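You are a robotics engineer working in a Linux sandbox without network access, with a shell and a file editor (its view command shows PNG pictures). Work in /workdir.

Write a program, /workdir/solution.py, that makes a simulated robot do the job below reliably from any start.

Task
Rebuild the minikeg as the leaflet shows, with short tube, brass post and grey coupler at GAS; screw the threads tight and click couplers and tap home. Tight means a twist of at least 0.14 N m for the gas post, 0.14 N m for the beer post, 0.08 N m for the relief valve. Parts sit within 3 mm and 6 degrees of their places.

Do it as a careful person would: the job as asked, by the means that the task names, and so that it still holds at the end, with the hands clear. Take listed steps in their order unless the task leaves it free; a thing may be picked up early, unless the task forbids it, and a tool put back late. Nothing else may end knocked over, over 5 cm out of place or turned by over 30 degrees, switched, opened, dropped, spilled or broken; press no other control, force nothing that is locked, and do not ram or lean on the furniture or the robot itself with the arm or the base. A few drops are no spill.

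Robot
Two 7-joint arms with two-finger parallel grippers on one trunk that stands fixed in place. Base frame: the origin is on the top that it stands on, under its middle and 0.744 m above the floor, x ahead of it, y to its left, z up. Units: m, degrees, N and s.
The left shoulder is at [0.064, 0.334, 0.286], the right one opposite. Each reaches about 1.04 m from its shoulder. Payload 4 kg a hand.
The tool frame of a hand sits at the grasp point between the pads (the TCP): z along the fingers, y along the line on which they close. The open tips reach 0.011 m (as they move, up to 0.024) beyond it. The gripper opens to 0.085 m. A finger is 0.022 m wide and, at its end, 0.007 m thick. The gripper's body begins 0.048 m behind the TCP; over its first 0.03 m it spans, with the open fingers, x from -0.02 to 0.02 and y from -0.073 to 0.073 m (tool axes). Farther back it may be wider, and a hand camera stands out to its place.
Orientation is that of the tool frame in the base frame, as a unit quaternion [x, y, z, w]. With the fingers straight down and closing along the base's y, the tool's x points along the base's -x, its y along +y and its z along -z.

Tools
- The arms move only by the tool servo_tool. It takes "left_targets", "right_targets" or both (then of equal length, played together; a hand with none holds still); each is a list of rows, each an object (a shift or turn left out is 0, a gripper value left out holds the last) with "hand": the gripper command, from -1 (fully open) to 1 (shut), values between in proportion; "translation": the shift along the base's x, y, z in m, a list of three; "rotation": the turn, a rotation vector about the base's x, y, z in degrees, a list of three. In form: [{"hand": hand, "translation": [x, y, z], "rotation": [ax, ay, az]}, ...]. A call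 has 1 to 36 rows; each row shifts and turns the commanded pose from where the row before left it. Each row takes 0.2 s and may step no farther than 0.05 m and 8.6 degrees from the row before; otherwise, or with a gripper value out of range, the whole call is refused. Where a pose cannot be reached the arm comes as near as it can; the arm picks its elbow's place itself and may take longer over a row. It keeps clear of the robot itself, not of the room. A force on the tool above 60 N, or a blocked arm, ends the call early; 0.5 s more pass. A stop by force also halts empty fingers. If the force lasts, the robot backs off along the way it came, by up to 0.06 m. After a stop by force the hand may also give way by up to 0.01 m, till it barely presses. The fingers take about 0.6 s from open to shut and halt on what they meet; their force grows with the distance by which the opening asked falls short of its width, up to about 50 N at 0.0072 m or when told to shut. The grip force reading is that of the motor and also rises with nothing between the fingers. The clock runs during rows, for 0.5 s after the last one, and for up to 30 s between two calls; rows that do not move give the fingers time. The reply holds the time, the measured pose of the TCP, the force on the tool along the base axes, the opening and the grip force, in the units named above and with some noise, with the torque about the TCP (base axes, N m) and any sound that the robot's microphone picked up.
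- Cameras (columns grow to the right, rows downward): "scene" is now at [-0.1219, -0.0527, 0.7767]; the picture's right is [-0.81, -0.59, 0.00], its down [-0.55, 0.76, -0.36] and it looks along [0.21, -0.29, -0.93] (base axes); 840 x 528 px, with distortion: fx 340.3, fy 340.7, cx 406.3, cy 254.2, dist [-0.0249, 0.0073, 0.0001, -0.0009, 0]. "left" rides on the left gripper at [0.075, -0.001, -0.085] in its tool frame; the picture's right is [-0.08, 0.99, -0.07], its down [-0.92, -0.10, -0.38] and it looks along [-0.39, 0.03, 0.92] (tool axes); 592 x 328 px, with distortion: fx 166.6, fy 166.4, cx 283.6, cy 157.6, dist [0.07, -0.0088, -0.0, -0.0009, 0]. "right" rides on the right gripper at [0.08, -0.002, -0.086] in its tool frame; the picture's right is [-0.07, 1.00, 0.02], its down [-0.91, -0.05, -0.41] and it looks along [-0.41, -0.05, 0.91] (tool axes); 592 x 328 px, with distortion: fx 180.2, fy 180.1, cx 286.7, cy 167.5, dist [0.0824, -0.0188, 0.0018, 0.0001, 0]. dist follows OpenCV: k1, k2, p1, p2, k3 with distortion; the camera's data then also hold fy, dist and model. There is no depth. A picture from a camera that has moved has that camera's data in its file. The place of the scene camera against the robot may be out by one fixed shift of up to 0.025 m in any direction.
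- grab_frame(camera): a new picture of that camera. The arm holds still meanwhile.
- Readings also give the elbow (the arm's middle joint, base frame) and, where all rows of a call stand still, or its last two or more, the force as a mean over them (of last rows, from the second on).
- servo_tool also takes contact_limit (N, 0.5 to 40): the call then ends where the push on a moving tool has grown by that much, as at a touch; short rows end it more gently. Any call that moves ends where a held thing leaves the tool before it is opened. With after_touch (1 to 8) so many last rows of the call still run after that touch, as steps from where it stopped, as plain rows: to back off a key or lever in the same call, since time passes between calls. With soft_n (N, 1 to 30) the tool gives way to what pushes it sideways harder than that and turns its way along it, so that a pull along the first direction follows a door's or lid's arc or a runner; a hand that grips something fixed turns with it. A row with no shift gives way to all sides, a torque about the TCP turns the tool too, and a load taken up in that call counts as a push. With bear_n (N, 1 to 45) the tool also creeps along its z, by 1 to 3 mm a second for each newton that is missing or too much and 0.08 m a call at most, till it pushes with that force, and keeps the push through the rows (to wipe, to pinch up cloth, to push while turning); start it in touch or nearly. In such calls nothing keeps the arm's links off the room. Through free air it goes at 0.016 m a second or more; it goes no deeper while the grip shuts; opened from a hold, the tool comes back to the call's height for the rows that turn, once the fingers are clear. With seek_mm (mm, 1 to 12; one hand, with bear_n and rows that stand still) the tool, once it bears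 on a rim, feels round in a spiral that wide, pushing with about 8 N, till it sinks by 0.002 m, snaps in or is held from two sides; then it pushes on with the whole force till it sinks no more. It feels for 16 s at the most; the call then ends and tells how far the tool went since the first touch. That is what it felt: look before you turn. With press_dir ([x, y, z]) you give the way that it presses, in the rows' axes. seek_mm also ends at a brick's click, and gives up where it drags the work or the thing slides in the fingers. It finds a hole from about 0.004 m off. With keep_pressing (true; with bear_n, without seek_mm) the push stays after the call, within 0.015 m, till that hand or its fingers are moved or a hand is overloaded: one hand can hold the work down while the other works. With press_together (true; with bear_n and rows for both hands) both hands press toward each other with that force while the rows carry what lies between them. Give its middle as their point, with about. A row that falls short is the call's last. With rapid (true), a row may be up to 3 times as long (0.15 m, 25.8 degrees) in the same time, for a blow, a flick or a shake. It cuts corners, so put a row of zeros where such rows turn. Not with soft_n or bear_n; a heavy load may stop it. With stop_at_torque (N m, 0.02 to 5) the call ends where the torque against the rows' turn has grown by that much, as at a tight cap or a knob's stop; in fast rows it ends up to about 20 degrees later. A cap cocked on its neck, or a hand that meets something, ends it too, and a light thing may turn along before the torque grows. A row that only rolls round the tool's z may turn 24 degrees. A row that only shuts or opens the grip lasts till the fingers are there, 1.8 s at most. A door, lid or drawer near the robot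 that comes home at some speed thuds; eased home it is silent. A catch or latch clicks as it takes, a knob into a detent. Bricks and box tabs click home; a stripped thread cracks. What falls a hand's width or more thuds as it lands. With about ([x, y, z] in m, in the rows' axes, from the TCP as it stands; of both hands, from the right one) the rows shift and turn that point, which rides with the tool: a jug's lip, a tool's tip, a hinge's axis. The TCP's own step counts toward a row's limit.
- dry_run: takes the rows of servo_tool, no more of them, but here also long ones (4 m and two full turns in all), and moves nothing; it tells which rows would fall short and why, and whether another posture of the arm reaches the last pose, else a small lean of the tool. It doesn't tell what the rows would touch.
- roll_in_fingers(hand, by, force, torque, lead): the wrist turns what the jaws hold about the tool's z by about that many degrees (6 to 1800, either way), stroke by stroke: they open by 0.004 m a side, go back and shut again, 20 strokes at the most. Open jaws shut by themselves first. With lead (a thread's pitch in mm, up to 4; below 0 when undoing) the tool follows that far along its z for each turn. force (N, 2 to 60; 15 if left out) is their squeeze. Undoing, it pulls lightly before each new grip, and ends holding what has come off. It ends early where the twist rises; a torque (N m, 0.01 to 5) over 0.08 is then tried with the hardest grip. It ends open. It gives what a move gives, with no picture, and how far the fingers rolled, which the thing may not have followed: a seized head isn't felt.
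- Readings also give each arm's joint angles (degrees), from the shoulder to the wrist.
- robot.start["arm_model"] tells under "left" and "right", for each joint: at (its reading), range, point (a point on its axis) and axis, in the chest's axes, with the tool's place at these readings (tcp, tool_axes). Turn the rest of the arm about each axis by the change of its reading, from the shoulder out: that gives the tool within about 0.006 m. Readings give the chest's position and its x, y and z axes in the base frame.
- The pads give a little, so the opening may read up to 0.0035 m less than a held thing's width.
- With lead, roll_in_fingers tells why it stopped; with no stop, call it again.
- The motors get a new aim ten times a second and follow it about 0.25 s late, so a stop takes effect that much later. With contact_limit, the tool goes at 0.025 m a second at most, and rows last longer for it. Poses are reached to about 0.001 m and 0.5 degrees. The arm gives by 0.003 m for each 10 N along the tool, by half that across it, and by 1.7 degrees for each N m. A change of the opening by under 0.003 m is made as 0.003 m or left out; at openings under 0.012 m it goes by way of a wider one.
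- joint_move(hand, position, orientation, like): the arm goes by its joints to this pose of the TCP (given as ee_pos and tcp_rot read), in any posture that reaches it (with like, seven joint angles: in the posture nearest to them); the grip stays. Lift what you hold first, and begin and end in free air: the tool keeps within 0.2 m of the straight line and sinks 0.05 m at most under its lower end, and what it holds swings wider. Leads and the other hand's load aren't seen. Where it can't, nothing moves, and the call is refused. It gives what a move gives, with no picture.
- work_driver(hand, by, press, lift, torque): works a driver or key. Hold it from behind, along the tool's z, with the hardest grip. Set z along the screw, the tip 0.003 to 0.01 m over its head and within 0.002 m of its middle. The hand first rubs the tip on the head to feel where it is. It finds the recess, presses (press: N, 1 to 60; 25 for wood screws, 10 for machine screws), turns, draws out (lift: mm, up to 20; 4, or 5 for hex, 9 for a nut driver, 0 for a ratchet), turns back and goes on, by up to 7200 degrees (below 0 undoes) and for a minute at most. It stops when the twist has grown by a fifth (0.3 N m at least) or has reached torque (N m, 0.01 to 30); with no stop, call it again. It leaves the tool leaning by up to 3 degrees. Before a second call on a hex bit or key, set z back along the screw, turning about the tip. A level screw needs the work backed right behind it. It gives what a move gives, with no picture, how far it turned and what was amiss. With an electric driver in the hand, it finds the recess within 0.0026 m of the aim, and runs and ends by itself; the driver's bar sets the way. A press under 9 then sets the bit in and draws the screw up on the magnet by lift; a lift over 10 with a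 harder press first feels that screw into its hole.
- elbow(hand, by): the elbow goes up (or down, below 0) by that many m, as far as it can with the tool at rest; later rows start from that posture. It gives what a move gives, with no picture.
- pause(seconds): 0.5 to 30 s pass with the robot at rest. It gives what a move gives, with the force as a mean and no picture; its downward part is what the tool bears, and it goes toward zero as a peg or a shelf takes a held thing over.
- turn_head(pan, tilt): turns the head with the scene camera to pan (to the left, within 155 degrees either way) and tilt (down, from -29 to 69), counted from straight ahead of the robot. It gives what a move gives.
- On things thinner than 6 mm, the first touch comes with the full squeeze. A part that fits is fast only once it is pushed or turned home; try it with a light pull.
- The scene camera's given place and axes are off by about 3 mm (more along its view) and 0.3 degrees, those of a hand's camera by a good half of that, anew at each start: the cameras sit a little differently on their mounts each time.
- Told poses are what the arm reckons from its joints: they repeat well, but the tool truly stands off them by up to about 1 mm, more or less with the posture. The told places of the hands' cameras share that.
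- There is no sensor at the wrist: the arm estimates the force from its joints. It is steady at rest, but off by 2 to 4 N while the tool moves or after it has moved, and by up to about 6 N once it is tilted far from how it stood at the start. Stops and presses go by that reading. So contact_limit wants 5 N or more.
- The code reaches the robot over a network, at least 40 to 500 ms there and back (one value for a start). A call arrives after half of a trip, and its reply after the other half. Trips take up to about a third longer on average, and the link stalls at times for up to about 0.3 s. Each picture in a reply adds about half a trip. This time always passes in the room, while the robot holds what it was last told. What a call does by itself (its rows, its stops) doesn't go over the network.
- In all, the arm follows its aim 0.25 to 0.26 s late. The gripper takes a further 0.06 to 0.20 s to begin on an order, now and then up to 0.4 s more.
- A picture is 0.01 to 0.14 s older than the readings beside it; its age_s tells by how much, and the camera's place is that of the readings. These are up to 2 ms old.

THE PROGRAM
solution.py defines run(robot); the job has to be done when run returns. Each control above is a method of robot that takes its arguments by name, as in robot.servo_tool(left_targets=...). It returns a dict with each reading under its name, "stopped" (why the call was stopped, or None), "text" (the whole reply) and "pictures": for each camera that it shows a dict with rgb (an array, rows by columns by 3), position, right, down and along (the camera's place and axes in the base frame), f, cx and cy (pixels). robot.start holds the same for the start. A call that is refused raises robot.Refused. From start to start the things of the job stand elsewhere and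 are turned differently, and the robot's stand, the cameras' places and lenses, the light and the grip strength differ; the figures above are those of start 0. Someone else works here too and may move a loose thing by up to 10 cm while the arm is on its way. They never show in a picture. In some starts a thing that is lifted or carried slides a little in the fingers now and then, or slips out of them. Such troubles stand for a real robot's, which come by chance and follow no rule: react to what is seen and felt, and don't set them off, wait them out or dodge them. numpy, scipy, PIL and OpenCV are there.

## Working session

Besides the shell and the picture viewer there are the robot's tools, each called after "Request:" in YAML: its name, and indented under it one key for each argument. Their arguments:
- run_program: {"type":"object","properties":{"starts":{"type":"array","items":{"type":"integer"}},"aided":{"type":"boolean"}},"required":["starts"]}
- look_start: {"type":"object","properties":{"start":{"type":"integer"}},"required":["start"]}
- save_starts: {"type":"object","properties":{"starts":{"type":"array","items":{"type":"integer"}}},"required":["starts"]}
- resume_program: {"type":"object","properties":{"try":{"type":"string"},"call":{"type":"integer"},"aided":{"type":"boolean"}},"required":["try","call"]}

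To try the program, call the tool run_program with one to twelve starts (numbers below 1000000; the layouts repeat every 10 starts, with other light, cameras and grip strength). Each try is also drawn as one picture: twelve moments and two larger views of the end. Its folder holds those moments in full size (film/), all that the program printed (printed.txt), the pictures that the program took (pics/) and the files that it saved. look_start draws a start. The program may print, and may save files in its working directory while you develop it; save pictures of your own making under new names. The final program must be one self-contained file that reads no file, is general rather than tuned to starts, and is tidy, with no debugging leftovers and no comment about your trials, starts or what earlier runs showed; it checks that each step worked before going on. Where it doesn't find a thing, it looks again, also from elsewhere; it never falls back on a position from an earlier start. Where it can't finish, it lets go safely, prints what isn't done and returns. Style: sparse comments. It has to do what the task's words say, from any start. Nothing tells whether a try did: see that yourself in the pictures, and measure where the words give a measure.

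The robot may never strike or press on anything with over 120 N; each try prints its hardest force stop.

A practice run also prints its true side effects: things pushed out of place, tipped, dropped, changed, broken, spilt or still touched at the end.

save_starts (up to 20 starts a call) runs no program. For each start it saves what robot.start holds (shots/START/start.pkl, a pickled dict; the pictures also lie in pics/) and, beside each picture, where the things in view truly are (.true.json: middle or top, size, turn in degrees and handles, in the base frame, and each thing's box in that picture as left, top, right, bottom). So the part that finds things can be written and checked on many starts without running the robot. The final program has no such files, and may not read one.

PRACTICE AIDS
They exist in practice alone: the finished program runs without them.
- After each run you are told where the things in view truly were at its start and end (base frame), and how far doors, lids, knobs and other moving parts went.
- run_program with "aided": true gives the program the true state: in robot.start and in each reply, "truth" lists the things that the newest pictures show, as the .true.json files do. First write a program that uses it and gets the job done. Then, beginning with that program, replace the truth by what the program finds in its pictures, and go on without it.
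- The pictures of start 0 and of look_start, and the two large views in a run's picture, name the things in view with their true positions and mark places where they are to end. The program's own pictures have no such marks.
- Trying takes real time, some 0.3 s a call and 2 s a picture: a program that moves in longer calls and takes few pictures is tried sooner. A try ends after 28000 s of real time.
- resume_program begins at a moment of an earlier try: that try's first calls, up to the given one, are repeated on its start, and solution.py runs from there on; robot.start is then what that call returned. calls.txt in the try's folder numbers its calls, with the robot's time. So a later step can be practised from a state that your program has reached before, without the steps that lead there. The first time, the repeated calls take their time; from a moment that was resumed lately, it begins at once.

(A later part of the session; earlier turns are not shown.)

View /workdir/runs/053_start142/film.png

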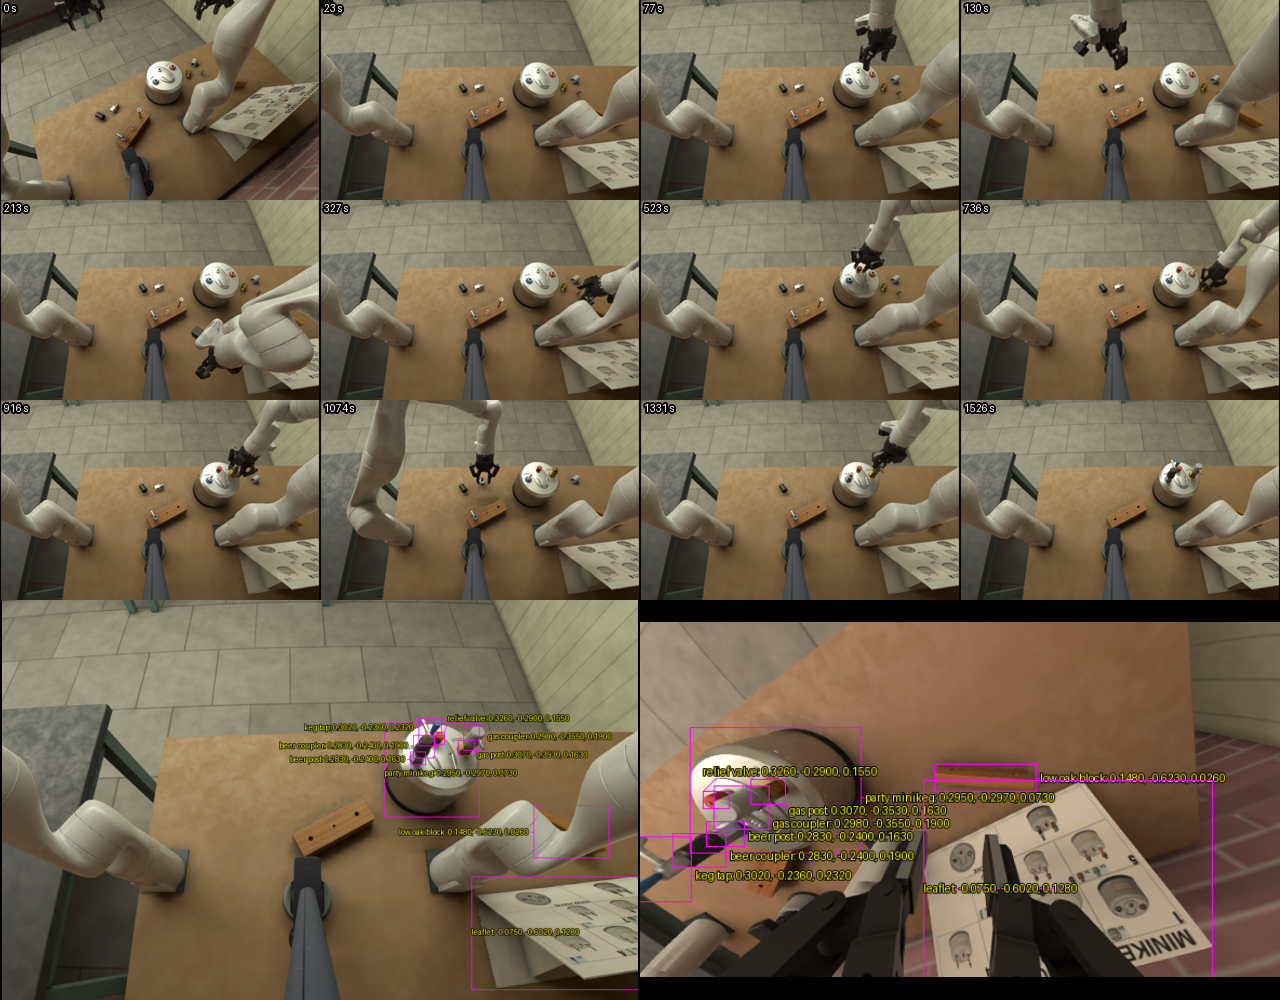

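Request:
run_program:
  starts: [146,147,148,149,150,151]

```text
start 146: the program ran to its end; ended at 1919 s after 795 calls; force stops 0; side effects: none; picture: runs/054_start146/film.png
truly, at the start (base frame, m): party minikeg middle [0.236, -0.266, 0.073], turned 98.0 degrees; short dip tube middle [0.326, -0.634, 0.017], turned 37.0 degrees; poppet middle [0.448, -0.34, 0.016], turned -17.0 degrees; long dip tube middle [0.171, -0.073, 0.063], turned 169.0 degrees; poppet middle [0.207, -0.022, 0.049], turned -140.0 degrees; gas post middle [0.329, -0.144, 0.008], turned -35.0 degrees; gas coupler middle [0.337, -0.425, 0.008], turned 16.0 degrees; beer post middle [0.418, 0.005, 0.008], turned -36.0 degrees; beer coupler middle [0.368, -0.556, 0.011], turned 72.0 degrees; relief valve middle [0.365, -0.502, 0.005], turned -27.0 degrees; keg tap middle [0.259, 0.017, 0.057], turned 55.0 degrees; low oak block middle [0.254, -0.574, 0.005], turned 87.0 degrees; high oak block middle [0.207, -0.022, 0.015], turned 55.0 degrees
truly, at the end (base frame, m): party minikeg middle [0.237, -0.266, 0.073], turned 96.0 degrees; poppet middle [0.231, -0.209, 0.165], turned -8.0 degrees; poppet middle [0.243, -0.324, 0.165], turned 95.0 degrees; gas post middle [0.243, -0.324, 0.163], turned 141.0 degrees; gas coupler middle [0.233, -0.325, 0.19], turned 96.0 degrees; beer post middle [0.231, -0.209, 0.163], turned 37.0 degrees; beer coupler middle [0.231, -0.209, 0.19], turned 42.0 degrees; relief valve middle [0.269, -0.263, 0.155], turned 79.0 degrees; keg tap middle [0.251, -0.207, 0.232], turned 96.0 degrees; low oak block middle [0.254, -0.574, 0.005], turned 87.0 degrees; leaflet middle [-0.052, -0.628, 0.128], turned 90.0 degrees
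Trouble with the gas post: the fingers did not close on it

start 147: the program ran to its end; ended at 1592 s after 737 calls; force stops 0; side effects: none; picture: runs/054_start147/film.png
truly, at the start (base frame, m): party minikeg middle [0.265, -0.3, 0.074], turned -143.0 degrees; short dip tube middle [0.264, -0.664, 0.019], turned 165.0 degrees; poppet middle [0.385, -0.557, 0.017], turned -100.0 degrees; long dip tube middle [0.194, -0.083, 0.064], turned 100.0 degrees; poppet middle [0.181, -0.023, 0.05], turned 79.0 degrees; gas post middle [0.353, 0.056, 0.01], turned -160.0 degrees; gas coupler middle [0.361, -0.617, 0.009], turned -18.0 degrees; beer post middle [0.317, -0.069, 0.01], turned 177.0 degrees; beer coupler middle [0.427, -0.536, 0.012], turned 69.0 degrees; relief valve middle [0.111, -0.475, 0.007], turned 23.0 degrees; keg tap middle [0.187, 0.042, 0.058], turned 102.0 degrees; low oak block middle [0.198, -0.56, 0.007], turned 61.0 degrees; leaflet middle [-0.079, -0.623, 0.129], turned 85.0 degrees
truly, at the end (base frame, m): party minikeg middle [0.264, -0.299, 0.074], turned -145.0 degrees; poppet middle [0.311, -0.266, 0.166], turned 12.0 degrees; gas post middle [0.311, -0.266, 0.164], turned 67.0 degrees; gas coupler middle [0.317, -0.273, 0.191], turned -144.0 degrees; beer post middle [0.216, -0.332, 0.164], turned 66.0 degrees; beer coupler middle [0.216, -0.332, 0.191], turned -112.0 degrees; relief valve middle [0.245, -0.273, 0.156], turned 149.0 degrees; keg tap middle [0.205, -0.316, 0.233], turned -145.0 degrees; low oak block middle [0.198, -0.56, 0.007], turned 61.0 degrees; leaflet middle [-0.079, -0.623, 0.129], turned 85.0 degrees

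start 148: the program ran to its end; ended at 1591 s after 783 calls; force stops 0; side effects: none; picture: runs/054_start148/film.png
truly, at the start (base frame, m): party minikeg middle [0.29, -0.29, 0.075], turned -22.0 degrees; poppet middle [0.336, -0.583, 0.018], turned 178.0 degrees; long dip tube middle [0.226, -0.065, 0.065], turned -52.0 degrees; poppet middle [0.223, -0.003, 0.051], turned 152.0 degrees; gas post middle [0.465, -0.489, 0.01], turned -64.0 degrees; gas coupler middle [0.392, -0.602, 0.01], turned 79.0 degrees; beer post middle [0.373, -0.003, 0.01], turned -40.0 degrees; beer coupler middle [0.354, 0.113, 0.013], turned -35.0 degrees; relief valve middle [0.465, -0.605, 0.007], turned -47.0 degrees; keg tap middle [0.239, 0.06, 0.059], turned 94.0 degrees; low oak block middle [0.26, -0.588, 0.007], turned 85.0 degrees; high oak block middle [0.223, -0.003, 0.017], turned 94.0 degrees
truly, at the end (base frame, m): party minikeg middle [0.289, -0.29, 0.075], turned -24.0 degrees; gas post middle [0.236, -0.267, 0.165], turned 82.0 degrees; gas coupler middle [0.239, -0.258, 0.192], turned -19.0 degrees; beer post middle [0.342, -0.314, 0.165], turned 127.0 degrees; beer coupler middle [0.342, -0.314, 0.192], turned 25.0 degrees; relief valve middle [0.276, -0.32, 0.157], turned -76.0 degrees; keg tap middle [0.333, -0.332, 0.234], turned -26.0 degrees; leaflet middle [0.05, -0.617, 0.13], turned 94.0 degrees; low oak block middle [0.26, -0.588, 0.007], turned 85.0 degrees
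Trouble with the beer coupler: it has slipped out of the hand

start 149: the program ran to its end; ended at 1465 s after 714 calls; force stops 0; side effects: none; picture: runs/054_start149/film.png
truly, at the start (base frame, m): party minikeg middle [0.299, -0.28, 0.073], turned 57.0 degrees; poppet middle [0.268, -0.66, 0.016], turned -53.0 degrees; long dip tube middle [0.223, -0.04, 0.063], turned 2.0 degrees; poppet middle [0.199, 0.016, 0.049], turned 169.0 degrees; gas post middle [0.38, 0.026, 0.008], turned 52.0 degrees; gas coupler middle [0.463, -0.592, 0.008], turned -171.0 degrees; beer post middle [0.422, -0.066, 0.008], turned -23.0 degrees; beer coupler middle [0.407, -0.475, 0.011], turned -131.0 degrees; relief valve middle [0.481, -0.478, 0.005], turned -171.0 degrees; keg tap middle [0.192, 0.081, 0.057], turned 113.0 degrees; low oak block middle [0.307, -0.525, 0.025], turned 79.0 degrees; high oak block middle [0.199, 0.016, 0.015], turned 113.0 degrees
truly, at the end (base frame, m): party minikeg middle [0.3, -0.28, 0.073], turned 56.0 degrees; poppet middle [0.333, -0.232, 0.165], turned 23.0 degrees; poppet middle [0.268, -0.328, 0.165], turned 154.0 degrees; gas post middle [0.268, -0.328, 0.163], turned -153.0 degrees; gas coupler middle [0.26, -0.323, 0.19], turned 57.0 degrees; beer post middle [0.332, -0.232, 0.163], turned 57.0 degrees; beer coupler middle [0.332, -0.232, 0.19], turned 59.0 degrees; relief valve middle [0.327, -0.298, 0.155], turned -115.0 degrees; keg tap middle [0.349, -0.243, 0.232], turned 56.0 degrees; leaflet middle [0.053, -0.655, 0.128], turned 94.0 degrees; low oak block middle [0.307, -0.525, 0.025], turned 79.0 degrees

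start 150: the program ran to its end; ended at 2644 s after 1152 calls; force stops 0; side effects: none; picture: runs/054_start150/film.png
truly, at the start (base frame, m): party minikeg middle [0.229, -0.302, 0.074], turned 93.0 degrees; short dip tube middle [0.399, -0.039, 0.018], turned 142.0 degrees; poppet middle [0.22, -0.729, 0.017], turned -68.0 degrees; long dip tube middle [0.104, -0.127, 0.064], turned 119.0 degrees; poppet middle [0.143, -0.079, 0.05], turned -162.0 degrees; gas post middle [0.285, -0.021, 0.009], turned 136.0 degrees; gas coupler middle [0.333, -0.595, 0.009], turned -132.0 degrees; beer post middle [0.362, -0.512, 0.009], turned 157.0 degrees; beer coupler middle [0.286, -0.472, 0.012], turned 132.0 degrees; relief valve middle [0.359, -0.386, 0.006], turned -67.0 degrees; keg tap middle [0.198, -0.043, 0.058], turned 51.0 degrees; low oak block middle [0.177, -0.631, 0.006], turned 54.0 degrees; high oak block middle [0.143, -0.079, 0.016], turned 51.0 degrees
truly, at the end (base frame, m): party minikeg middle [0.23, -0.301, 0.074], turned 91.0 degrees; gas post middle [0.231, -0.359, 0.163], turned 48.0 degrees; gas coupler middle [0.221, -0.359, 0.19], turned 91.0 degrees; beer post middle [0.229, -0.243, 0.163], turned -14.0 degrees; beer coupler middle [0.229, -0.243, 0.19], turned 76.0 degrees; relief valve middle [0.262, -0.301, 0.156], turned -85.0 degrees; keg tap middle [0.249, -0.243, 0.233], turned 91.0 degrees; low oak block middle [0.177, -0.631, 0.006], turned 54.0 degrees; leaflet middle [-0.113, -0.64, 0.129], turned 85.0 degrees
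Trouble with the short tube: it has slipped out of the hand
Trouble with the gas post: it has slipped out of the hand

start 151: the program ran to its end; ended at 1612 s after 752 calls; force stops 0; side effects: none; picture: runs/054_start151/film.png
truly, at the start (base frame, m): party minikeg middle [0.305, -0.256, 0.07], turned -64.0 degrees; short dip tube middle [0.271, -0.548, 0.014], turned 42.0 degrees; poppet middle [0.346, -0.613, 0.013], turned -1.0 degrees; long dip tube middle [0.187, 0.004, 0.06], turned 29.0 degrees; poppet middle [0.224, 0.054, 0.046], turned -93.0 degrees; gas post middle [0.317, -0.086, 0.005], turned -164.0 degrees; gas coupler middle [0.229, -0.516, 0.005], turned -96.0 degrees; beer post middle [0.333, -0.511, 0.005], turned 151.0 degrees; beer coupler middle [0.409, -0.007, 0.008], turned -40.0 degrees; keg tap middle [0.277, 0.092, 0.054], turned 54.0 degrees; low oak block middle [0.123, -0.575, 0.002], turned 122.0 degrees
truly, at the end (base frame, m): party minikeg middle [0.305, -0.256, 0.07], turned -64.0 degrees; gas post middle [0.28, -0.204, 0.159], turned 56.0 degrees; gas coupler middle [0.288, -0.2, 0.186], turned -63.0 degrees; beer post middle [0.33, -0.309, 0.159], turned 177.0 degrees; beer coupler middle [0.33, -0.309, 0.186], turned -15.0 degrees; relief valve middle [0.276, -0.27, 0.152], turned -164.0 degrees; keg tap middle [0.312, -0.317, 0.229], turned -64.0 degrees; low oak block middle [0.123, -0.575, 0.002], turned 122.0 degrees
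```

```bash
cd /workdir && for s in 146 147 148 149 150 151; do mkdir -p data/054_start$s; cp runs/054_start$s/{printed.txt,calls.txt,film.png} data/054_start$s/ ; done; cp -r runs/054_start148/pics data/054_start148/; cat src/80_assembly.py; cat src/90_run.py; ls runs/054_start148/pics | tail -50
```

```text
# ---------------------------------------------------------------- putting the keg together

PITCH, FIRM_PUSH = 1.5, 50
SPOUT, SPOUT_WIDTH = np.array([31, 0, 30]) * MM, 7 * MM


class Assembly:
    """Takes the parts to their seats, in the leaflet's order, and makes them fast."""

    def __init__(self, survey, tactics):
        self.survey, self.tactics = survey, tactics
        self.eyes, self.arms, self.scene = survey.eyes, survey.arms, survey.scene
        self.origin = None

    def complete(self):
        rounds, troubles = Counter(), Counter()
        while self.scene.empty_seats():
            seat = self.scene.empty_seats()[0]
            rounds[seat] += 1
            if rounds[seat] > 14 or max(troubles.values(), default=0) > 6:
                raise Impasse(f'the {seat.kind} could not be fitted')
            try:
                self.advance(seat)
            except Trouble as trouble:
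                print(f'Trouble with the {seat.kind}: {trouble}')
                troubles[seat, str(trouble)] += 1
                self.recover()
                with suppress(Trouble):
                    self.survey.search()
                    self.survey.audit()

    def advance(self, seat):
        """Fits a part, or moves it to where it can be gripped better."""
        self.survey.search()
        if seat in self.scene.fitted:
            return
        parts = [part for part in self.scene.loose if part.kind == seat.kind]
        if not parts:
            raise Impasse(f'the {seat.kind} is not in sight')
        for part in parts:
            if move := self.tactics.choose(part, seat):
                arm = self.pick(part, move)
                if self.scene.is_over(part, seat) and not arm.comes_free():
                    return self.fasten(arm, seat, arm.link.clicks - 1)
                arm.rise(HOVER)
                return self.set_down(arm, move.places) if move.places else self.fit(arm, seat)
        self.push_clear(parts[0])

    def push_clear(self, part):
        try:
            way, shift = self.tactics.shove(part)
            way.arm.set_opening(0)
            if self.eyes.go([way]).arm.feel(way.goal):
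                way.arm.feel(pose(shift) @ way.goal)
            way.arm.rise(HOVER)
        finally:
            self.survey.doubt(part)
        self.survey.doubt(self.scene.pushed(part, shift))
        self.survey.look_at_keg(apply(self.scene.keg, KEG_TOP * UP), ())

    def recover(self):
        """Leaves both hands empty and clear of things."""
        for arm in self.arms:
            with suppress(Trouble):
                foot = apply(arm.tool, arm.load.T[:3, 3] if arm.load else np.zeros(3))
                in_keg = arm.load and flat_distance(foot, self.scene.keg[:3, 3]) < KEG_RADIUS
                if in_keg and not arm.comes_free():
                    self.put_off(arm)
                elif foot[2] < 0.3:
                    arm.rise(max(0.05, 0.18 - foot[2] if in_keg else 0))
                if arm.load:
                    self.tactics.misses.append(self.origin @ inverse(arm.load.T))
                    self.set_down(arm, [self.origin])
            with suppress(Trouble):
                if arm.load:
                    self.check_grip(arm)
                    arm.feel(raised(arm.aim, self.scene.table_z - arm.aim[2, 3]))
                    self.put_off(arm)

    def pick(self, part, move):
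        """Grips a part and gives the arm; the grip counts as missed until the fingers have closed on it."""
        arm, grip = move.way.arm, move.grip
        arm.set_opening(grip.opening)
        self.tactics.misses.append(move.way.goal)
        self.eyes.go([move.way])
        self.survey.confirm(arm, part)
        self.grasp(arm, part, grip)
        self.tactics.misses.pop()
        arm.load, self.origin = grip, part.T
        return arm

    def grasp(self, arm, part, grip):
        """Brings the open hand straight down to a loose part and shuts it."""
        goal = part.T @ inverse(grip.T)
        arm.settle(raised(goal, arm.aim[2, 3] - goal[2, 3]))
        if arrived := arm.feel(goal) and arm.miss(goal) < 4 * MM:
            arm.set_opening(0)
        if not arrived or not -5 * MM < arm.opening - grip.width < 3 * MM:
            self.survey.doubt(part)
            arm.set_opening(grip.opening)
            raise Trouble('the fingers did not close on it' if arrived else 'the hand did not get down to it')
        self.scene.loose.remove(part)

    def check_grip(self, arm):
        if arm.opening < 2 * MM:
            self.survey.lose(arm.tool[:3, 3])
            arm.load = None
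            raise Trouble('it is no longer in the hand')

    def set_down(self, arm, places):
        self.check_grip(arm)
        way = self.eyes.go(self.tactics.setdowns(arm, arm.joints, arm.load, places))
        arm.feel(raised(way.goal, 6 * MM))
        self.put_off(arm)

    def put_off(self, arm):
        """Lets go of the held part on what is just below it."""
        arm.lower(0.016)
        grip, arm.load = arm.load, None
        self.survey.doubt(Part(grip.kind, arm.tool @ grip.T))
        arm.set_opening(grip.opening)
        arm.rise(HOVER)

    def fit(self, arm, seat):
        clicks = arm.link.clicks
        if not any(self.insert(arm, seat, self.line_up(arm, seat)) for _ in range(2)):
            raise Trouble('it does not go in')
        self.fasten(arm, seat, clicks)

    def fasten(self, arm, seat, clicks):
        """Makes the part fast that the hand holds in its seat, lets go, and checks the keg."""
        scene, grip, arm.load = self.scene, arm.load, None
        if seat.kind in PUSH_FITS and grip.slant > 1:
            scene.loose.append(Part(seat.kind, self.homed(seat, arm.tool @ grip.T), SINKS[seat.kind]))
        else:
            if seat.kind in TWISTS:
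                self.screw(arm, seat, grip)
            elif seat.kind in PUSH_FITS:
                if seat.kind in SPOUTED:
                    self.align(arm, seat, grip)
                self.press(arm, seat, grip, clicks)
            scene.fill(seat, self.homed(seat, arm.tool @ grip.T))
        arm.set_opening(grip.opening)
        arm.rise(HOVER)
        view = self.eyes.from_hand(arm, scene.table_z + 0.151)
        self.survey.sight_keg(view)
        self.survey.audit([view])

    def homed(self, seat, T):
        """The pose of a part that is home in its seat, and turned as in T."""
        return pose(seat.at(self.scene, seat.home)[:3, 3]) @ spin('z', heading(T[:3, 0]))

    def line_up(self, arm, seat):
        """Brings the held part over its seat; gives the lowest pose to which the hand can take it."""
        scene = self.scene
        for found_afresh in (False, True):
            way = self.eyes.go(self.tactics.fittings(arm, arm.load, seat))
            self.check_grip(arm)
            target = inverse(scene.keg) @ way.goal @ arm.load.T
            slid = max(self.survey.sag(arm) - MM, 0)
            arm.load = replace(arm.load, T=arm.load.T @ pose(-slid * UP))
            if self.survey.sight_keg(self.eyes.from_hand(arm, scene.table_z + 0.151)) or found_afresh:
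                return scene.keg @ target
            self.survey.follow_keg()

    def insert(self, arm, seat, target):
        """Lowers the held part into its seat, pecking round the deepest spot for the opening; tells whether it is in."""
        lowest = (target[2, 3] - self.scene.table_z) / MM
        floor, over, give = max(seat.rests, lowest), seat.rim + 4.5, 3 * MM if seat.kind in PUSH_FITS else LIGHT_GIVE
        # A post that takes its thread in a firm grip can jolt a loose poppet out of the other port.
        let_go = seat.kind in POSTS and len(self.scene.unsecured()) > 1
        depth = np.clip(seat.rim - floor, 3.6, 9)
        entry, sunk = 0 if let_go else depth, seat.rim - depth / 2

        def at(height, offset=0):
            return pose(offset + (height - lowest) * MM * UP) @ target @ inverse(arm.load.T)

        def foot():
            return ((arm.tool @ arm.load.T)[2, 3] - self.scene.table_z) / MM
        height, untried, best, deepest = seat.clear + 10, list(disc(4 * MM, 1.1 * MM)), np.zeros(3), np.inf
        for _ in range(21):
            offset = untried.pop(flat_distance(untried, best).argmin())
            arm.settle(at(height, offset))
            unhindered = arm.feel(at(over, offset)) and not arm.lower((over - seat.rim + entry) * MM, give)
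            if let_go and unhindered:
                arm.set_opening(arm.load.width + 4.5 * MM)
                return arm.slide(at(floor, offset))
            if foot() < sunk:
                if foot() > floor + 8:
                    arm.feel(at(floor + 3, offset))
                arm.lower((foot() - lowest) * MM)
                return True
            if foot() < seat.rim + 8:
                sunk = max(sunk, foot() - (2.5 if depth < 4 else 4.2))
            if foot() < deepest - 0.3:
                best, deepest = offset, foot()
            elif deepest < sunk:
                untried, deepest = untried + [best], np.inf
            if not arm.comes_free():
                return True
            height = max(foot(), over)
            arm.slide(at(height, offset))
        arm.settle(at(seat.clear + 10))
        return False

    def screw(self, arm, seat, grip):
        start, travel = arm.aim, seat.rests - seat.home
        stroke = max(int(self.tactics.stroke(arm, arm.joints, grip.opening, seat)), 60)
        for rolled in range(stroke, 3600, stroke):
            if stopped := arm.roll(stroke, TWISTS[seat.kind], PITCH):
                break
            arm.slide(raised(start, -min(PITCH * rolled / 360, travel - 1) * MM))
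        if 'nothing' in stopped:
            self.survey.lose(start[:3, 3])
            raise Trouble('it has fallen off its thread')
        if 'twist' not in stopped or PITCH * rolled / 360 < travel - 3:
            raise Impasse(f'the {seat.kind} does not screw down tight')

    def press(self, arm, seat, grip, clicks):
        """Pushes a part till there is one more click than these: by the grip first, then with shut fingers on its top."""
        above = raised(arm.aim, LENGTH[seat.kind] - grip.free_length() + 0.01)
        for _ in range(3):
            bottom = arm.tool[2, 3] - 0.02
            while arm.link.clicks <= clicks and arm.force < FIRM_PUSH and arm.give < 0.04 and arm.tool[2, 3] > bottom:
                arm.slide(raised(arm.aim, -1.5 * MM))
            arm.ease_off()
            arm.set_opening(grip.opening)
            if arm.link.clicks > clicks:
                return
            arm.settle(above)
            arm.set_opening(0)
        raise Impasse(f'the {seat.kind} does not click home')

    def align(self, arm, seat, grip):
        """Lets go of a part in its seat, points its spout and grips it again. Once clicked, it would turn the post with it."""
        part = Part(seat.kind, seat.at(self.scene, seat.rests), SINKS.get(seat.kind, 0))
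        self.scene.loose.append(part)
        arm.set_opening(grip.opening)
        arm.rise(HOVER)
        if not self.point_spout(part, seat):
            print(f'The {seat.kind} may not point the right way')
        ways = self.tactics.holds(arm, grip, [part.T], [part, *self.scene.below(seat)])
        self.eyes.go(ways or self.tactics.fittings(arm, grip, seat, part))
        arm.set_opening(grip.opening)
        self.grasp(arm, part, grip)

    def point_spout(self, part, seat):
        """Pinches a spout between the pads and turns it the way that the leaflet shows; tells whether that worked."""
        scene, error, opening = self.scene, 0, 0.04
        holds = [from_above(SPOUT, side) @ spin('y', lean) @ pose((5 * MM - tip_reach(SPOUT_WIDTH)) * UP)
                 for side in (0, 180) for lean in (0, 15, -15, 30, -30)]
        for _ in range(6):
            turns = np.linspace(0, error, 1 + int(abs(error) / 10))[::-1][:7]
            part.T = seat.at(scene, seat.rests, turns[0])
            if not (ways := self.eyes.handiest(part.T @ holds, opening, 0.06)):
                break
            way = self.eyes.go(ways)
            arm = way.arm
            arm.set_opening(opening)
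            self.survey.sight_keg(self.eyes.from_hand(arm, scene.table_z + 0.151))
            path = [seat.at(scene, seat.rests, turn) @ holds[way.index] for turn in turns]
            arm.settle(raised(path[0], 0.05))
            if arm.feel(path[0]):
                arm.set_opening(0)
            pinched = abs(arm.opening - SPOUT_WIDTH) < 4 * MM
            turned = pinched and all(arm.slide(T, stop_at_torque=0.5) and arm.miss(T) < 5 * MM for T in path[1:])
            arm.set_opening(opening)
            arm.rise(0.06)
            if turned and turns[-1] == 0:
                part.T = seat.at(scene, seat.rests)
                return True
            error = self.survey.spout_error(seat)
        return False


def run(robot):
    link = Link(robot)
    arms, scene = [Arm(link, 'left'), Arm(link, 'right')], Scene()
    planner = Planner(arms, scene)
    survey = Survey(Eyes(link, arms, planner))
    assembly = Assembly(survey, Tactics(planner))
    try:
        survey.room()
        assembly.complete()
    except (Trouble, Impasse) as trouble:
        print(f'Stopped: {trouble}. Not fitted:', ', '.join(f'{seat.kind} ({seat.port})' for seat in scene.empty_seats()))
        with suppress(Impasse):
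            assembly.recover()
    for arm in arms:
        with suppress(Trouble, Impasse):
            survey.eyes.park(arm)
677_left.json
677_left.png
679_left.json
679_left.png
681_left.json
681_left.png
683_left.json
683_left.png
685_left.json
685_left.png
687_left.json
687_left.png
690_left.json
690_left.png
692_left.json
692_left.png
694_left.json
694_left.png
696_left.json
696_left.png
699_left.json
699_left.png
714_left.json
714_left.png
717_left.json
717_left.png
724_right.json
724_right.png
743_right.json
743_right.png
745_right.json
745_right.png
748_right.json
748_right.png
755_right.json
755_right.png
756_right.json
756_right.png
787_right.json
787_right.png
791_right.json
791_right.png
798_right.json
798_right.png
799_right.json
799_right.png
817_right.json
817_right.png
842_right.json
842_right.png
```

```bash
cd /workdir && cat src/70_handling.py
```

```text
# ---------------------------------------------------------------- taking hold of parts

# Where a part is gripped: height along its axis, width there, and how far the fingertips may reach past that point (mm).
STANDING_GRIP = {'relief valve': (18, 20, 6), 'short tube': (43.3, 16, 4), 'long tube': (126.3, 16, 4), 'poppet': (31, 5.8, 8),
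                 'gas post': (15, 26, 9), 'beer post': (15, 26, 9), 'gas coupler': (24, 28.8, 10), 'beer coupler': (24, 28.8, 10),
                 'tap': (28, 19.8, 8)}
LYING_GRIP = {'relief valve': (18, 20, 7), 'short tube': (27, 8.6, 5), 'long tube': (105, 8.6, 5), 'poppet': (19, 12, 6),
              'gas post': (16, 30, 7), 'beer post': (16, 30, 7), 'gas coupler': (14, 33, 6), 'beer coupler': (25, 28.8, 8),
              'tap': (56, 13, 5)}
SPARE_GRIPS = {'relief valve': [(18, 20, 2)], 'short tube': [(height, 8.6, 3) for height in (4, 14)],
               'long tube': [(height, 8.6, 5) for height in (12, 40, 64, 85)], 'poppet': [(11, 12, 3), (36, 5.8, 3)],
               'gas post': [(8, 30, 2), (43, 15.2, 3)], 'beer post': [(8, 30, 2), (43, 15.2, 3)],
               'gas coupler': [(8, 33, 2)], 'beer coupler': [(8, 33, 2), (32, 28.8, 2)], 'tap': [(4, 10, 5), (68, 14, 2)]}
HIGH_POST_GRIP = (20, 26, 4)
SLIM, SPOUTED = ('short tube', 'long tube', 'poppet', 'tap'), ('gas coupler', 'tap')
PAD_HALF, SLACK, HOVER = 11 * MM, 14 * MM, 0.07


@dataclass
class Grip:
    """A way to hold a part: the part's pose in the tool's frame, its width between the pads, and the opening to come in with."""
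    kind: str
    T: np.ndarray
    width: float
    opening: float
    cost: float

    @property
    def slant(self):
        """Degrees between the hand and the part's axis; zero from straight above its top."""
        return degrees_between(self.T[:3, 2], -UP)

    def free_length(self):
        """How far the part's foot stands out below the fingertips."""
        return apply(inverse(self.T), [[x, 0, tip_reach(self.width)] for x in (-PAD_HALF, PAD_HALF)])[:, 2].min()

    def can_stand(self):
        """Whether the hand can stand the part on the table."""
        balls = hand_balls(self.opening)
        return self.kind not in ('long tube', 'tap') and (apply(inverse(self.T), balls[:, :3])[:, 2] - balls[:, 3]).min() > 2 * MM


def make_grips(part, options, slack, aside=0.0):
    """Grips from a band on the part, the direction of the hand's x, its lean and its cant, leaving out those too near the table.
    The band lies that far aside, toward the pads' lower corners."""
    found, floor = [], part.foot + part.buried
    for height, width, wanted, direction, lean, cant, cost in options:
        tool = from_above(apply(part.T, [0, 0, height * MM]), direction) @ spin('x', cant) @ spin('y', lean)
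        tool = tool @ pose([aside * np.sign(lean), 0, 0])
        dip = np.abs(tool[2, :2]) @ [PAD_HALF, (width * MM + slack) / 2 + 7 * MM] + 1.5 * MM * (width > 15)
        past = min(wanted * MM, (tool[2, 3] - floor - dip) / -tool[2, 2])
        if past > 1.4 * MM:
            held = inverse(tool @ pose([0, 0, past - tip_reach(width * MM)])) @ part.T
            found.append(Grip(part.kind, held, width * MM, width * MM + slack, cost + 2 * (1 - past / (wanted * MM))))
    return found


def grips(part, slack):
    """The ways to grip a resting part across its axis."""
    kind, axis = part.kind, part.T[:3, 2]
    if part.lying:
        options = [(*LYING_GRIP[kind], heading(axis) + turn, lean, 0, 0) for turn in (0, 180) for lean in range(-40, 41, 10)]
        return make_grips(part, options, slack)
    (height, width, past), leans = STANDING_GRIP[kind], (0, 15, -15, 30, -30, 45, 60)
    if axis[2] < 0:
        height, width, past, leans = min(height, LENGTH[kind] / MM - 15), 8.6 if 'tube' in kind else width, 2, (60, 70)
    turns = (0, 180) if kind in SPOUTED else range(30, 390, 60 if kind in POSTS else 30)
    options = [(height, width, past + 5 * ('tube' in kind and not lean), heading(part.T[:3, 0]) + turn, lean, 0, abs(lean) / 40)
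               for turn in turns for lean in leans]
    if kind in POSTS and axis[2] > 0:
        options += [(*HIGH_POST_GRIP, heading(part.T[:3, 0]) + turn, 0, 0, 4) for turn in turns]
    return make_grips(part, options, slack)


def awkward_grips(part):
    """Grips for a part that lies hemmed in: anywhere along it, with the hand canted or leaning far."""
    bands = [LYING_GRIP[part.kind], *SPARE_GRIPS[part.kind]] if part.lying else []
    options = [(*band, heading(part.T[:3, 2]) + turn, lean, cant, (band != bands[0]) + abs(cant) / 20 + abs(lean) / 60)
               for band in bands for turn in (0, 180) for lean in range(-60, 61, 15) for cant in range(-30, 31, 10)]
    return make_grips(part, options, SLACK / 2, 6 * MM)


def pokes():
    """Tool poses, upright or leaning, with the shut fingertips just over the origin."""
    turns = [spin('z', side) @ spin('y', lean) @ from_above(0, roll)
             for lean in (0, 15, 30, 50, 65) for side in range(0, 360, 30 if lean else 360) for roll in range(0, 360, 45)]
    return np.array([raised(T @ pose(-tip_reach(0) * UP), 2 * MM + np.abs(T[2, :2]) @ [PAD_HALF, 7 * MM]) for T in turns])


def laid_down(grip):
    """The part's orientation once the hand has tipped it on to its side."""
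    axis = grip.T[:3, 2]
    lean = (np.degrees(np.arctan2(axis[2], axis[0])) + 90) % 180 - 90
    return from_above([0, 0, 0], 0) @ spin('y', lean) @ grip.T


@dataclass
class Move:
    """A way to pick a part up, and the poses in which it may be set down; none if it goes to the keg."""
    way: Approach
    grip: Grip
    places: list = None


class Tactics:
    """Chooses the arm, the grip and, where needed, a place on the table to change the grip."""

    def __init__(self, planner):
        self.planner, self.arms, self.scene = planner, planner.arms, planner.scene
        self.misses = []

    def times_missed(self, goal):
        return sum(np.linalg.norm((goal - T)[:3, 3]) + 0.05 * np.linalg.norm((goal - T)[:3, :3]) < 0.012 for T in self.misses)

    def pickups(self, part, options, *skip):
        """Moves for the grips within reach, best first; a grip that has failed twice is left out."""
        tried = [(grip, self.times_missed(part.T @ inverse(grip.T))) for grip in options]
        moves, options = [], [replace(grip, cost=grip.cost + 3 * times) for grip, times in tried if times < 2]
        for opening in {grip.opening for grip in options}:
            alike = [grip for grip in options if grip.opening == opening]
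            for arm in self.arms:
                ways = self.planner.approaches(arm, [part.T @ inverse(g.T) for g in alike], opening, HOVER, skip=[part, *skip])
                moves += [Move(way, alike[way.index]) for way in ways]
        return sorted(moves, key=lambda move: move.way.cost + move.grip.cost)

    def holds(self, arm, grip, places, skip):
        return self.planner.approaches(arm, [T @ inverse(grip.T) for T in places], grip.opening, HOVER, grip, skip)

    def setdowns(self, arm, start, grip, places, skip=()):
        """Ways to set a part down from a posture; short carries well within the table's edges come first."""
        ways = []
        for way in self.holds(arm, grip, places, skip):
            path = arm.forward(np.linspace(start, way.hover, 6))[0][:, :3, 3]
            length = np.linalg.norm(np.diff(path, axis=0), axis=1).sum() + np.ptp(path[:, 2]) + 0.1 * np.abs(way.hover - start).max()
            ways.append(replace(way, cost=way.cost + 8 * length - 20 * self.scene.inside_table(path).clip(None, 0.2).mean()))
        return sorted(ways, key=lambda way: way.cost)

    def stroke(self, arm, posture, opening, seat):
        """Degrees, in whole flats of a hexagon, by which the hand is free to roll clockwise from a posture."""
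        postures = posture + np.outer(np.radians(np.arange(0, 131, 10)), np.eye(7)[6]) * np.sign(arm.axes[6] @ arm.tool_axes[:, 2])
        gaps = np.minimum(*self.planner.clearance(arm, postures, opening, None, self.scene.below(seat)))
        free = (gaps > 0) & (np.abs(postures[:, 6]) < arm.high[6] - 0.1)
        return max(np.cumprod(free).sum() - 2, 0) // 6 * 60

    def fittings(self, arm, grip, seat, part=None):
        """Ways to bring a held part to its seat."""
        if grip.slant > (95 if grip.kind in SLIM else 1) or abs(grip.T[1, 2]) > 0.3:
            return []
        lowest = max(seat.home, seat.rim + 1.5 - grip.free_length() / MM) if grip.kind in SLIM else seat.home
        if lowest > min(seat.rests + 35, seat.rim - 4):
            return []
        turns = [0] if grip.kind in SPOUTED and grip.slant < 1 else range(0, 360, 15)
        goals = [seat.at(self.scene, lowest, turn) @ inverse(grip.T) for turn in turns]
        ways, skip = [], self.scene.below(seat) + [part]
        for headroom in (30, 12):
            ways = ways or self.planner.approaches(arm, goals, grip.opening, (seat.clear + headroom - lowest) * MM, grip, skip)
        if grip.kind in TWISTS:
            strokes = [self.stroke(arm, way.posture, grip.opening, seat) for way in ways]
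            ways = [replace(way, cost=way.cost + 240 / stroke) for way, stroke in zip(ways, strokes) if stroke]
        return sorted(ways, key=lambda way: way.cost)

    def spots(self, part):
        """Clear places on the table: some near a part, and the roomiest of the others."""
        points = apply(self.scene.table, disc(0.7, 0.025))
        points = points[(self.scene.inside_table(points) > 0.08) & (points[:, 0] > 0.1)]
        points[:, 2] = self.scene.table_z
        things = self.scene.obstacles([part]) + MAST + [column(arm.base, 0.2, 0.3) for arm in self.arms]
        room = np.min([o.distance(points + 0.02 * UP) for o in things] + [self.scene.inside_table(points) - 0.03], axis=0)
        roomy = room > max(LENGTH[part.kind] / 2 + 0.02, 0.045)
        points, room = points[roomy], room[roomy]
        reach = np.array([flat_distance(points, arm.base) for arm in self.arms])
        worth, chosen = np.minimum(room, 0.1) - 0.15 * np.abs(reach - 0.45).mean(0), []
        for count, apart, nearness in ((6, 0.05, 0.6), (14, 0.09, 0.03)):
            for point in points[np.argsort(nearness * flat_distance(points, part.middle) - worth)]:
                if len(chosen) < count and all(flat_distance(point, other) > apart for other in chosen):
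                    chosen.append(point)
        return chosen

    def choose(self, part, seat):
        """The best next move for a part; narrow and awkward grips come last, or after misses."""
        tiers = [grips(part, SLACK), grips(part, SLACK / 2), awkward_grips(part)]
        first = sum(flat_distance(T[:3, 3], part.middle) < LENGTH[part.kind] for T in self.misses) // 2
        for options in tiers[first:] + tiers[:first]:
            moves = self.pickups(part, options)
            for scheme in (self.to_seat, self.to_stand, self.to_lie) if moves else ():
                winding = []
                for move, onward in scheme(part, moves, seat)[:6]:
                    if (bends := self.bends(move, onward)) < 3:
                        return move
                    winding += [move] * (bends < np.inf)
                if winding:
                    return winding[0]
        return None

    def bends(self, move, onward):
        """How many bends the paths to a part and onward have; infinity if there is no path."""
        arm, hover, grip, route = move.way.arm, move.way.hover, move.grip, self.planner.route
        there = len(route(arm, arm.joints, hover, grip.opening, None)) or np.inf
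        return there + min(len(route(arm, hover, way.hover, grip.width, grip)) or np.inf for way in onward[:3]) - 4

    def relief(self, things, centres, radii, shifts):
        """How much more room some balls would have among the things after each step of a push."""
        scene, track, lengths = self.scene, centres + shifts[:, None], np.linalg.norm(shifts, axis=1)
        room = np.min([o.distance(track) for o in things] + [scene.inside_table(track) - 0.03], 0) - radii
        passable = np.cumprod(room.min(1) > min(room[0].min(), 4 * MM) - 2 * MM - 0.12 * lengths)
        tall = [scene.keg[:3, 3]] + [arm.base for arm in self.arms]
        ease = room.clip(None, 0.05).mean(1) + 0.5 * sum(flat_distance(track.mean(1), spot).clip(None, 0.2) for spot in tall)
        return (ease - ease[0] - 0.1 * lengths) * passable

    def pushes(self, part):
        """Tool poses behind a part, each with its worth and the shift that pushes the part into the open."""
        balls, poses, found = part_balls(part.kind), pokes(), []
        centres, radii = apply(part.T, balls[:, :3]), balls[:, 3]
        things = self.scene.obstacles([part]) + MAST + [arm.plate for arm in self.arms]
        floor = max(part.foot, self.scene.table_z)
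        lengths = np.linspace(0, 0.165 if floor < self.scene.table_z + 0.1 else 0.06, 12)
        for angle in np.arange(0, 360, 8) + self.planner.random.uniform(0, 8):
            frame = pose([*part.middle[:2], floor]) @ spin('z', angle)
            shifts, moved = np.outer(lengths, frame[:3, 0]), np.outer(np.maximum(lengths - 0.012, 0), frame[:3, 0])
            along, across, _ = apply(inverse(frame), centres).T
            for offset in (0, -7 * MM, 7 * MM, 0.85 * across.min(), 0.85 * across.max()):
                met = np.abs(across - offset) < radii + 0.013
                gain = self.relief(things, centres[met], radii[met], moved)
                if gain.max() < 5 * MM:
                    continue
                starts = pose(apply(frame, [(along - radii)[met].min() - 0.017, offset, 0])) @ poses
                starts = starts[self.planner.hand_fits(starts, 0)]
                fits = self.planner.hand_fits(np.array([pose(shift) @ starts for shift in shifts]), 0, [part])
                found += [(gains.max() * (0.5 - start[2, 2]) / (abs(offset) + 0.03), start, shifts[gains.argmax()])
                          for start, gains in zip(starts, gain * np.cumprod(fits, 0).T) if gains.max() > 5 * MM]
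        return sorted(found, key=lambda push: -push[0])

    def shoves(self, part):
        """Ways to set shut fingers behind a part, each with a different shift from there."""
        pushes, taken = [] if part.buried else self.pushes(part), []
        for first in range(0, len(pushes), 150):
            _, starts, shifts = zip(*pushes[first:first + 150])
            ways = [way for arm in self.arms for way in self.planner.approaches(arm, starts, 0, HOVER)]
            for way in sorted(ways, key=lambda w: w.cost + w.index / 50):
                arm, shift = way.arm, shifts[way.index]
                if any(flat_distance(shift, other) < 0.025 for other in taken):
                    continue
                steps = [pose(share * shift) @ way.goal for share in np.linspace(0, 1, 7)]
                postures, valid = arm.solve(np.array(steps + [raised(steps[-1], HOVER)]), [way.posture] * 7 + [way.hover])
                clear = valid.all() and np.min(self.planner.clearance(arm, postures, 0, None, [part])) > 0
                if clear and len(self.planner.route(arm, arm.joints, way.hover, 0, None)):
                    taken.append(shift)
                    yield way, shift

    def shove(self, part):
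        """A push for a part that lies hemmed in; if possible one after which it can be gripped."""
        others = []
        for way, shift in islice(self.shoves(part), 15):
            pushed = self.scene.pushed(part, shift - 0.01 * unit(shift))
            if self.pickups(pushed, grips(pushed, SLACK), part):
                return way, shift
            others.append((way, shift))
        if not others:
            raise Trouble('no way to pick it up')
        return others[0]

    def to_seat(self, part, moves, seat):
        """Moves that take the part straight to its seat, each with its ways there."""
        def cost(move):
            camera_below = move.grip.T[0, 2] < -0.6
            return move.way.cost + move.grip.cost + (9 + move.grip.slant / 20) * (move.grip.slant > 1) + 4 * camera_below
        found = []
        for move in sorted(moves, key=cost):
            arm = move.way.arm
            if sum(other.way.arm is arm for other, _ in found) < 3 and (ways := self.fittings(arm, move.grip, seat, part)):
                found.append((move, ways))
        return sorted(found, key=lambda option: cost(option[0]) + option[1][0].cost)

    def reachable(self, part, places, takers):
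        """Those of the places from which one of the arms can take the part with its grip."""
        good = {way.index for arm, grip in takers for way in self.holds(arm, grip, places, [part])}
        return [places[i] for i in sorted(good)]

    def shortest(self, part, moves, count):
        """The first so many moves that can set the part down, each with its ways to do so; the least carrying first."""
        found = ((move, self.setdowns(move.way.arm, move.way.hover, move.grip, move.places, [part])) for move in moves)
        found = islice(((move, ways) for move, ways in found if ways), count)
        return sorted(found, key=lambda option: option[0].way.cost + option[0].grip.cost + option[1][0].cost)

    def to_stand(self, part, moves, seat):
        """Moves that stand the part where a hand can take it straight to its seat."""
        moves = [move for move in moves if move.grip.can_stand()]
        upright = [grip for grip in grips(Part(part.kind, np.eye(4)), SLACK) if grip.slant < 1]
        takers = [(arm, grip) for arm in self.arms for grip in upright[::len(upright) // 2] if moves and self.fittings(arm, grip, seat)]
        places = self.reachable(part, [pose(spot) @ spin('z', turn) for spot in self.spots(part) for turn in range(0, 360, 30)], takers)
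        return self.shortest(part, (replace(move, places=places) for move in moves), 10)

    def to_lie(self, part, moves, seat):
        """Moves that lay the part where a hand can take it with a better grip."""
        spots = self.spots(part)

        def places_for(move):
            lying = Part(part.kind, part.T if part.lying else laid_down(move.grip))
            lying = Part(part.kind, pose([*-lying.middle[:2], -lying.foot]) @ lying.T)
            places = [pose(spot) @ spin('z', turn) @ lying.T for spot in spots for turn in range(0, 360, 30)]
            places = [places[way.index] for way in self.holds(move.way.arm, move.grip, places, [part])]
            return self.reachable(part, places, [(arm, grip) for arm in self.arms for grip in grips(lying, SLACK)
                                                 if places and (grip.can_stand() or self.fittings(arm, grip, seat))])
        return self.shortest(part, (replace(move, places=places_for(move)) for move in moves[:12]), 3)
```

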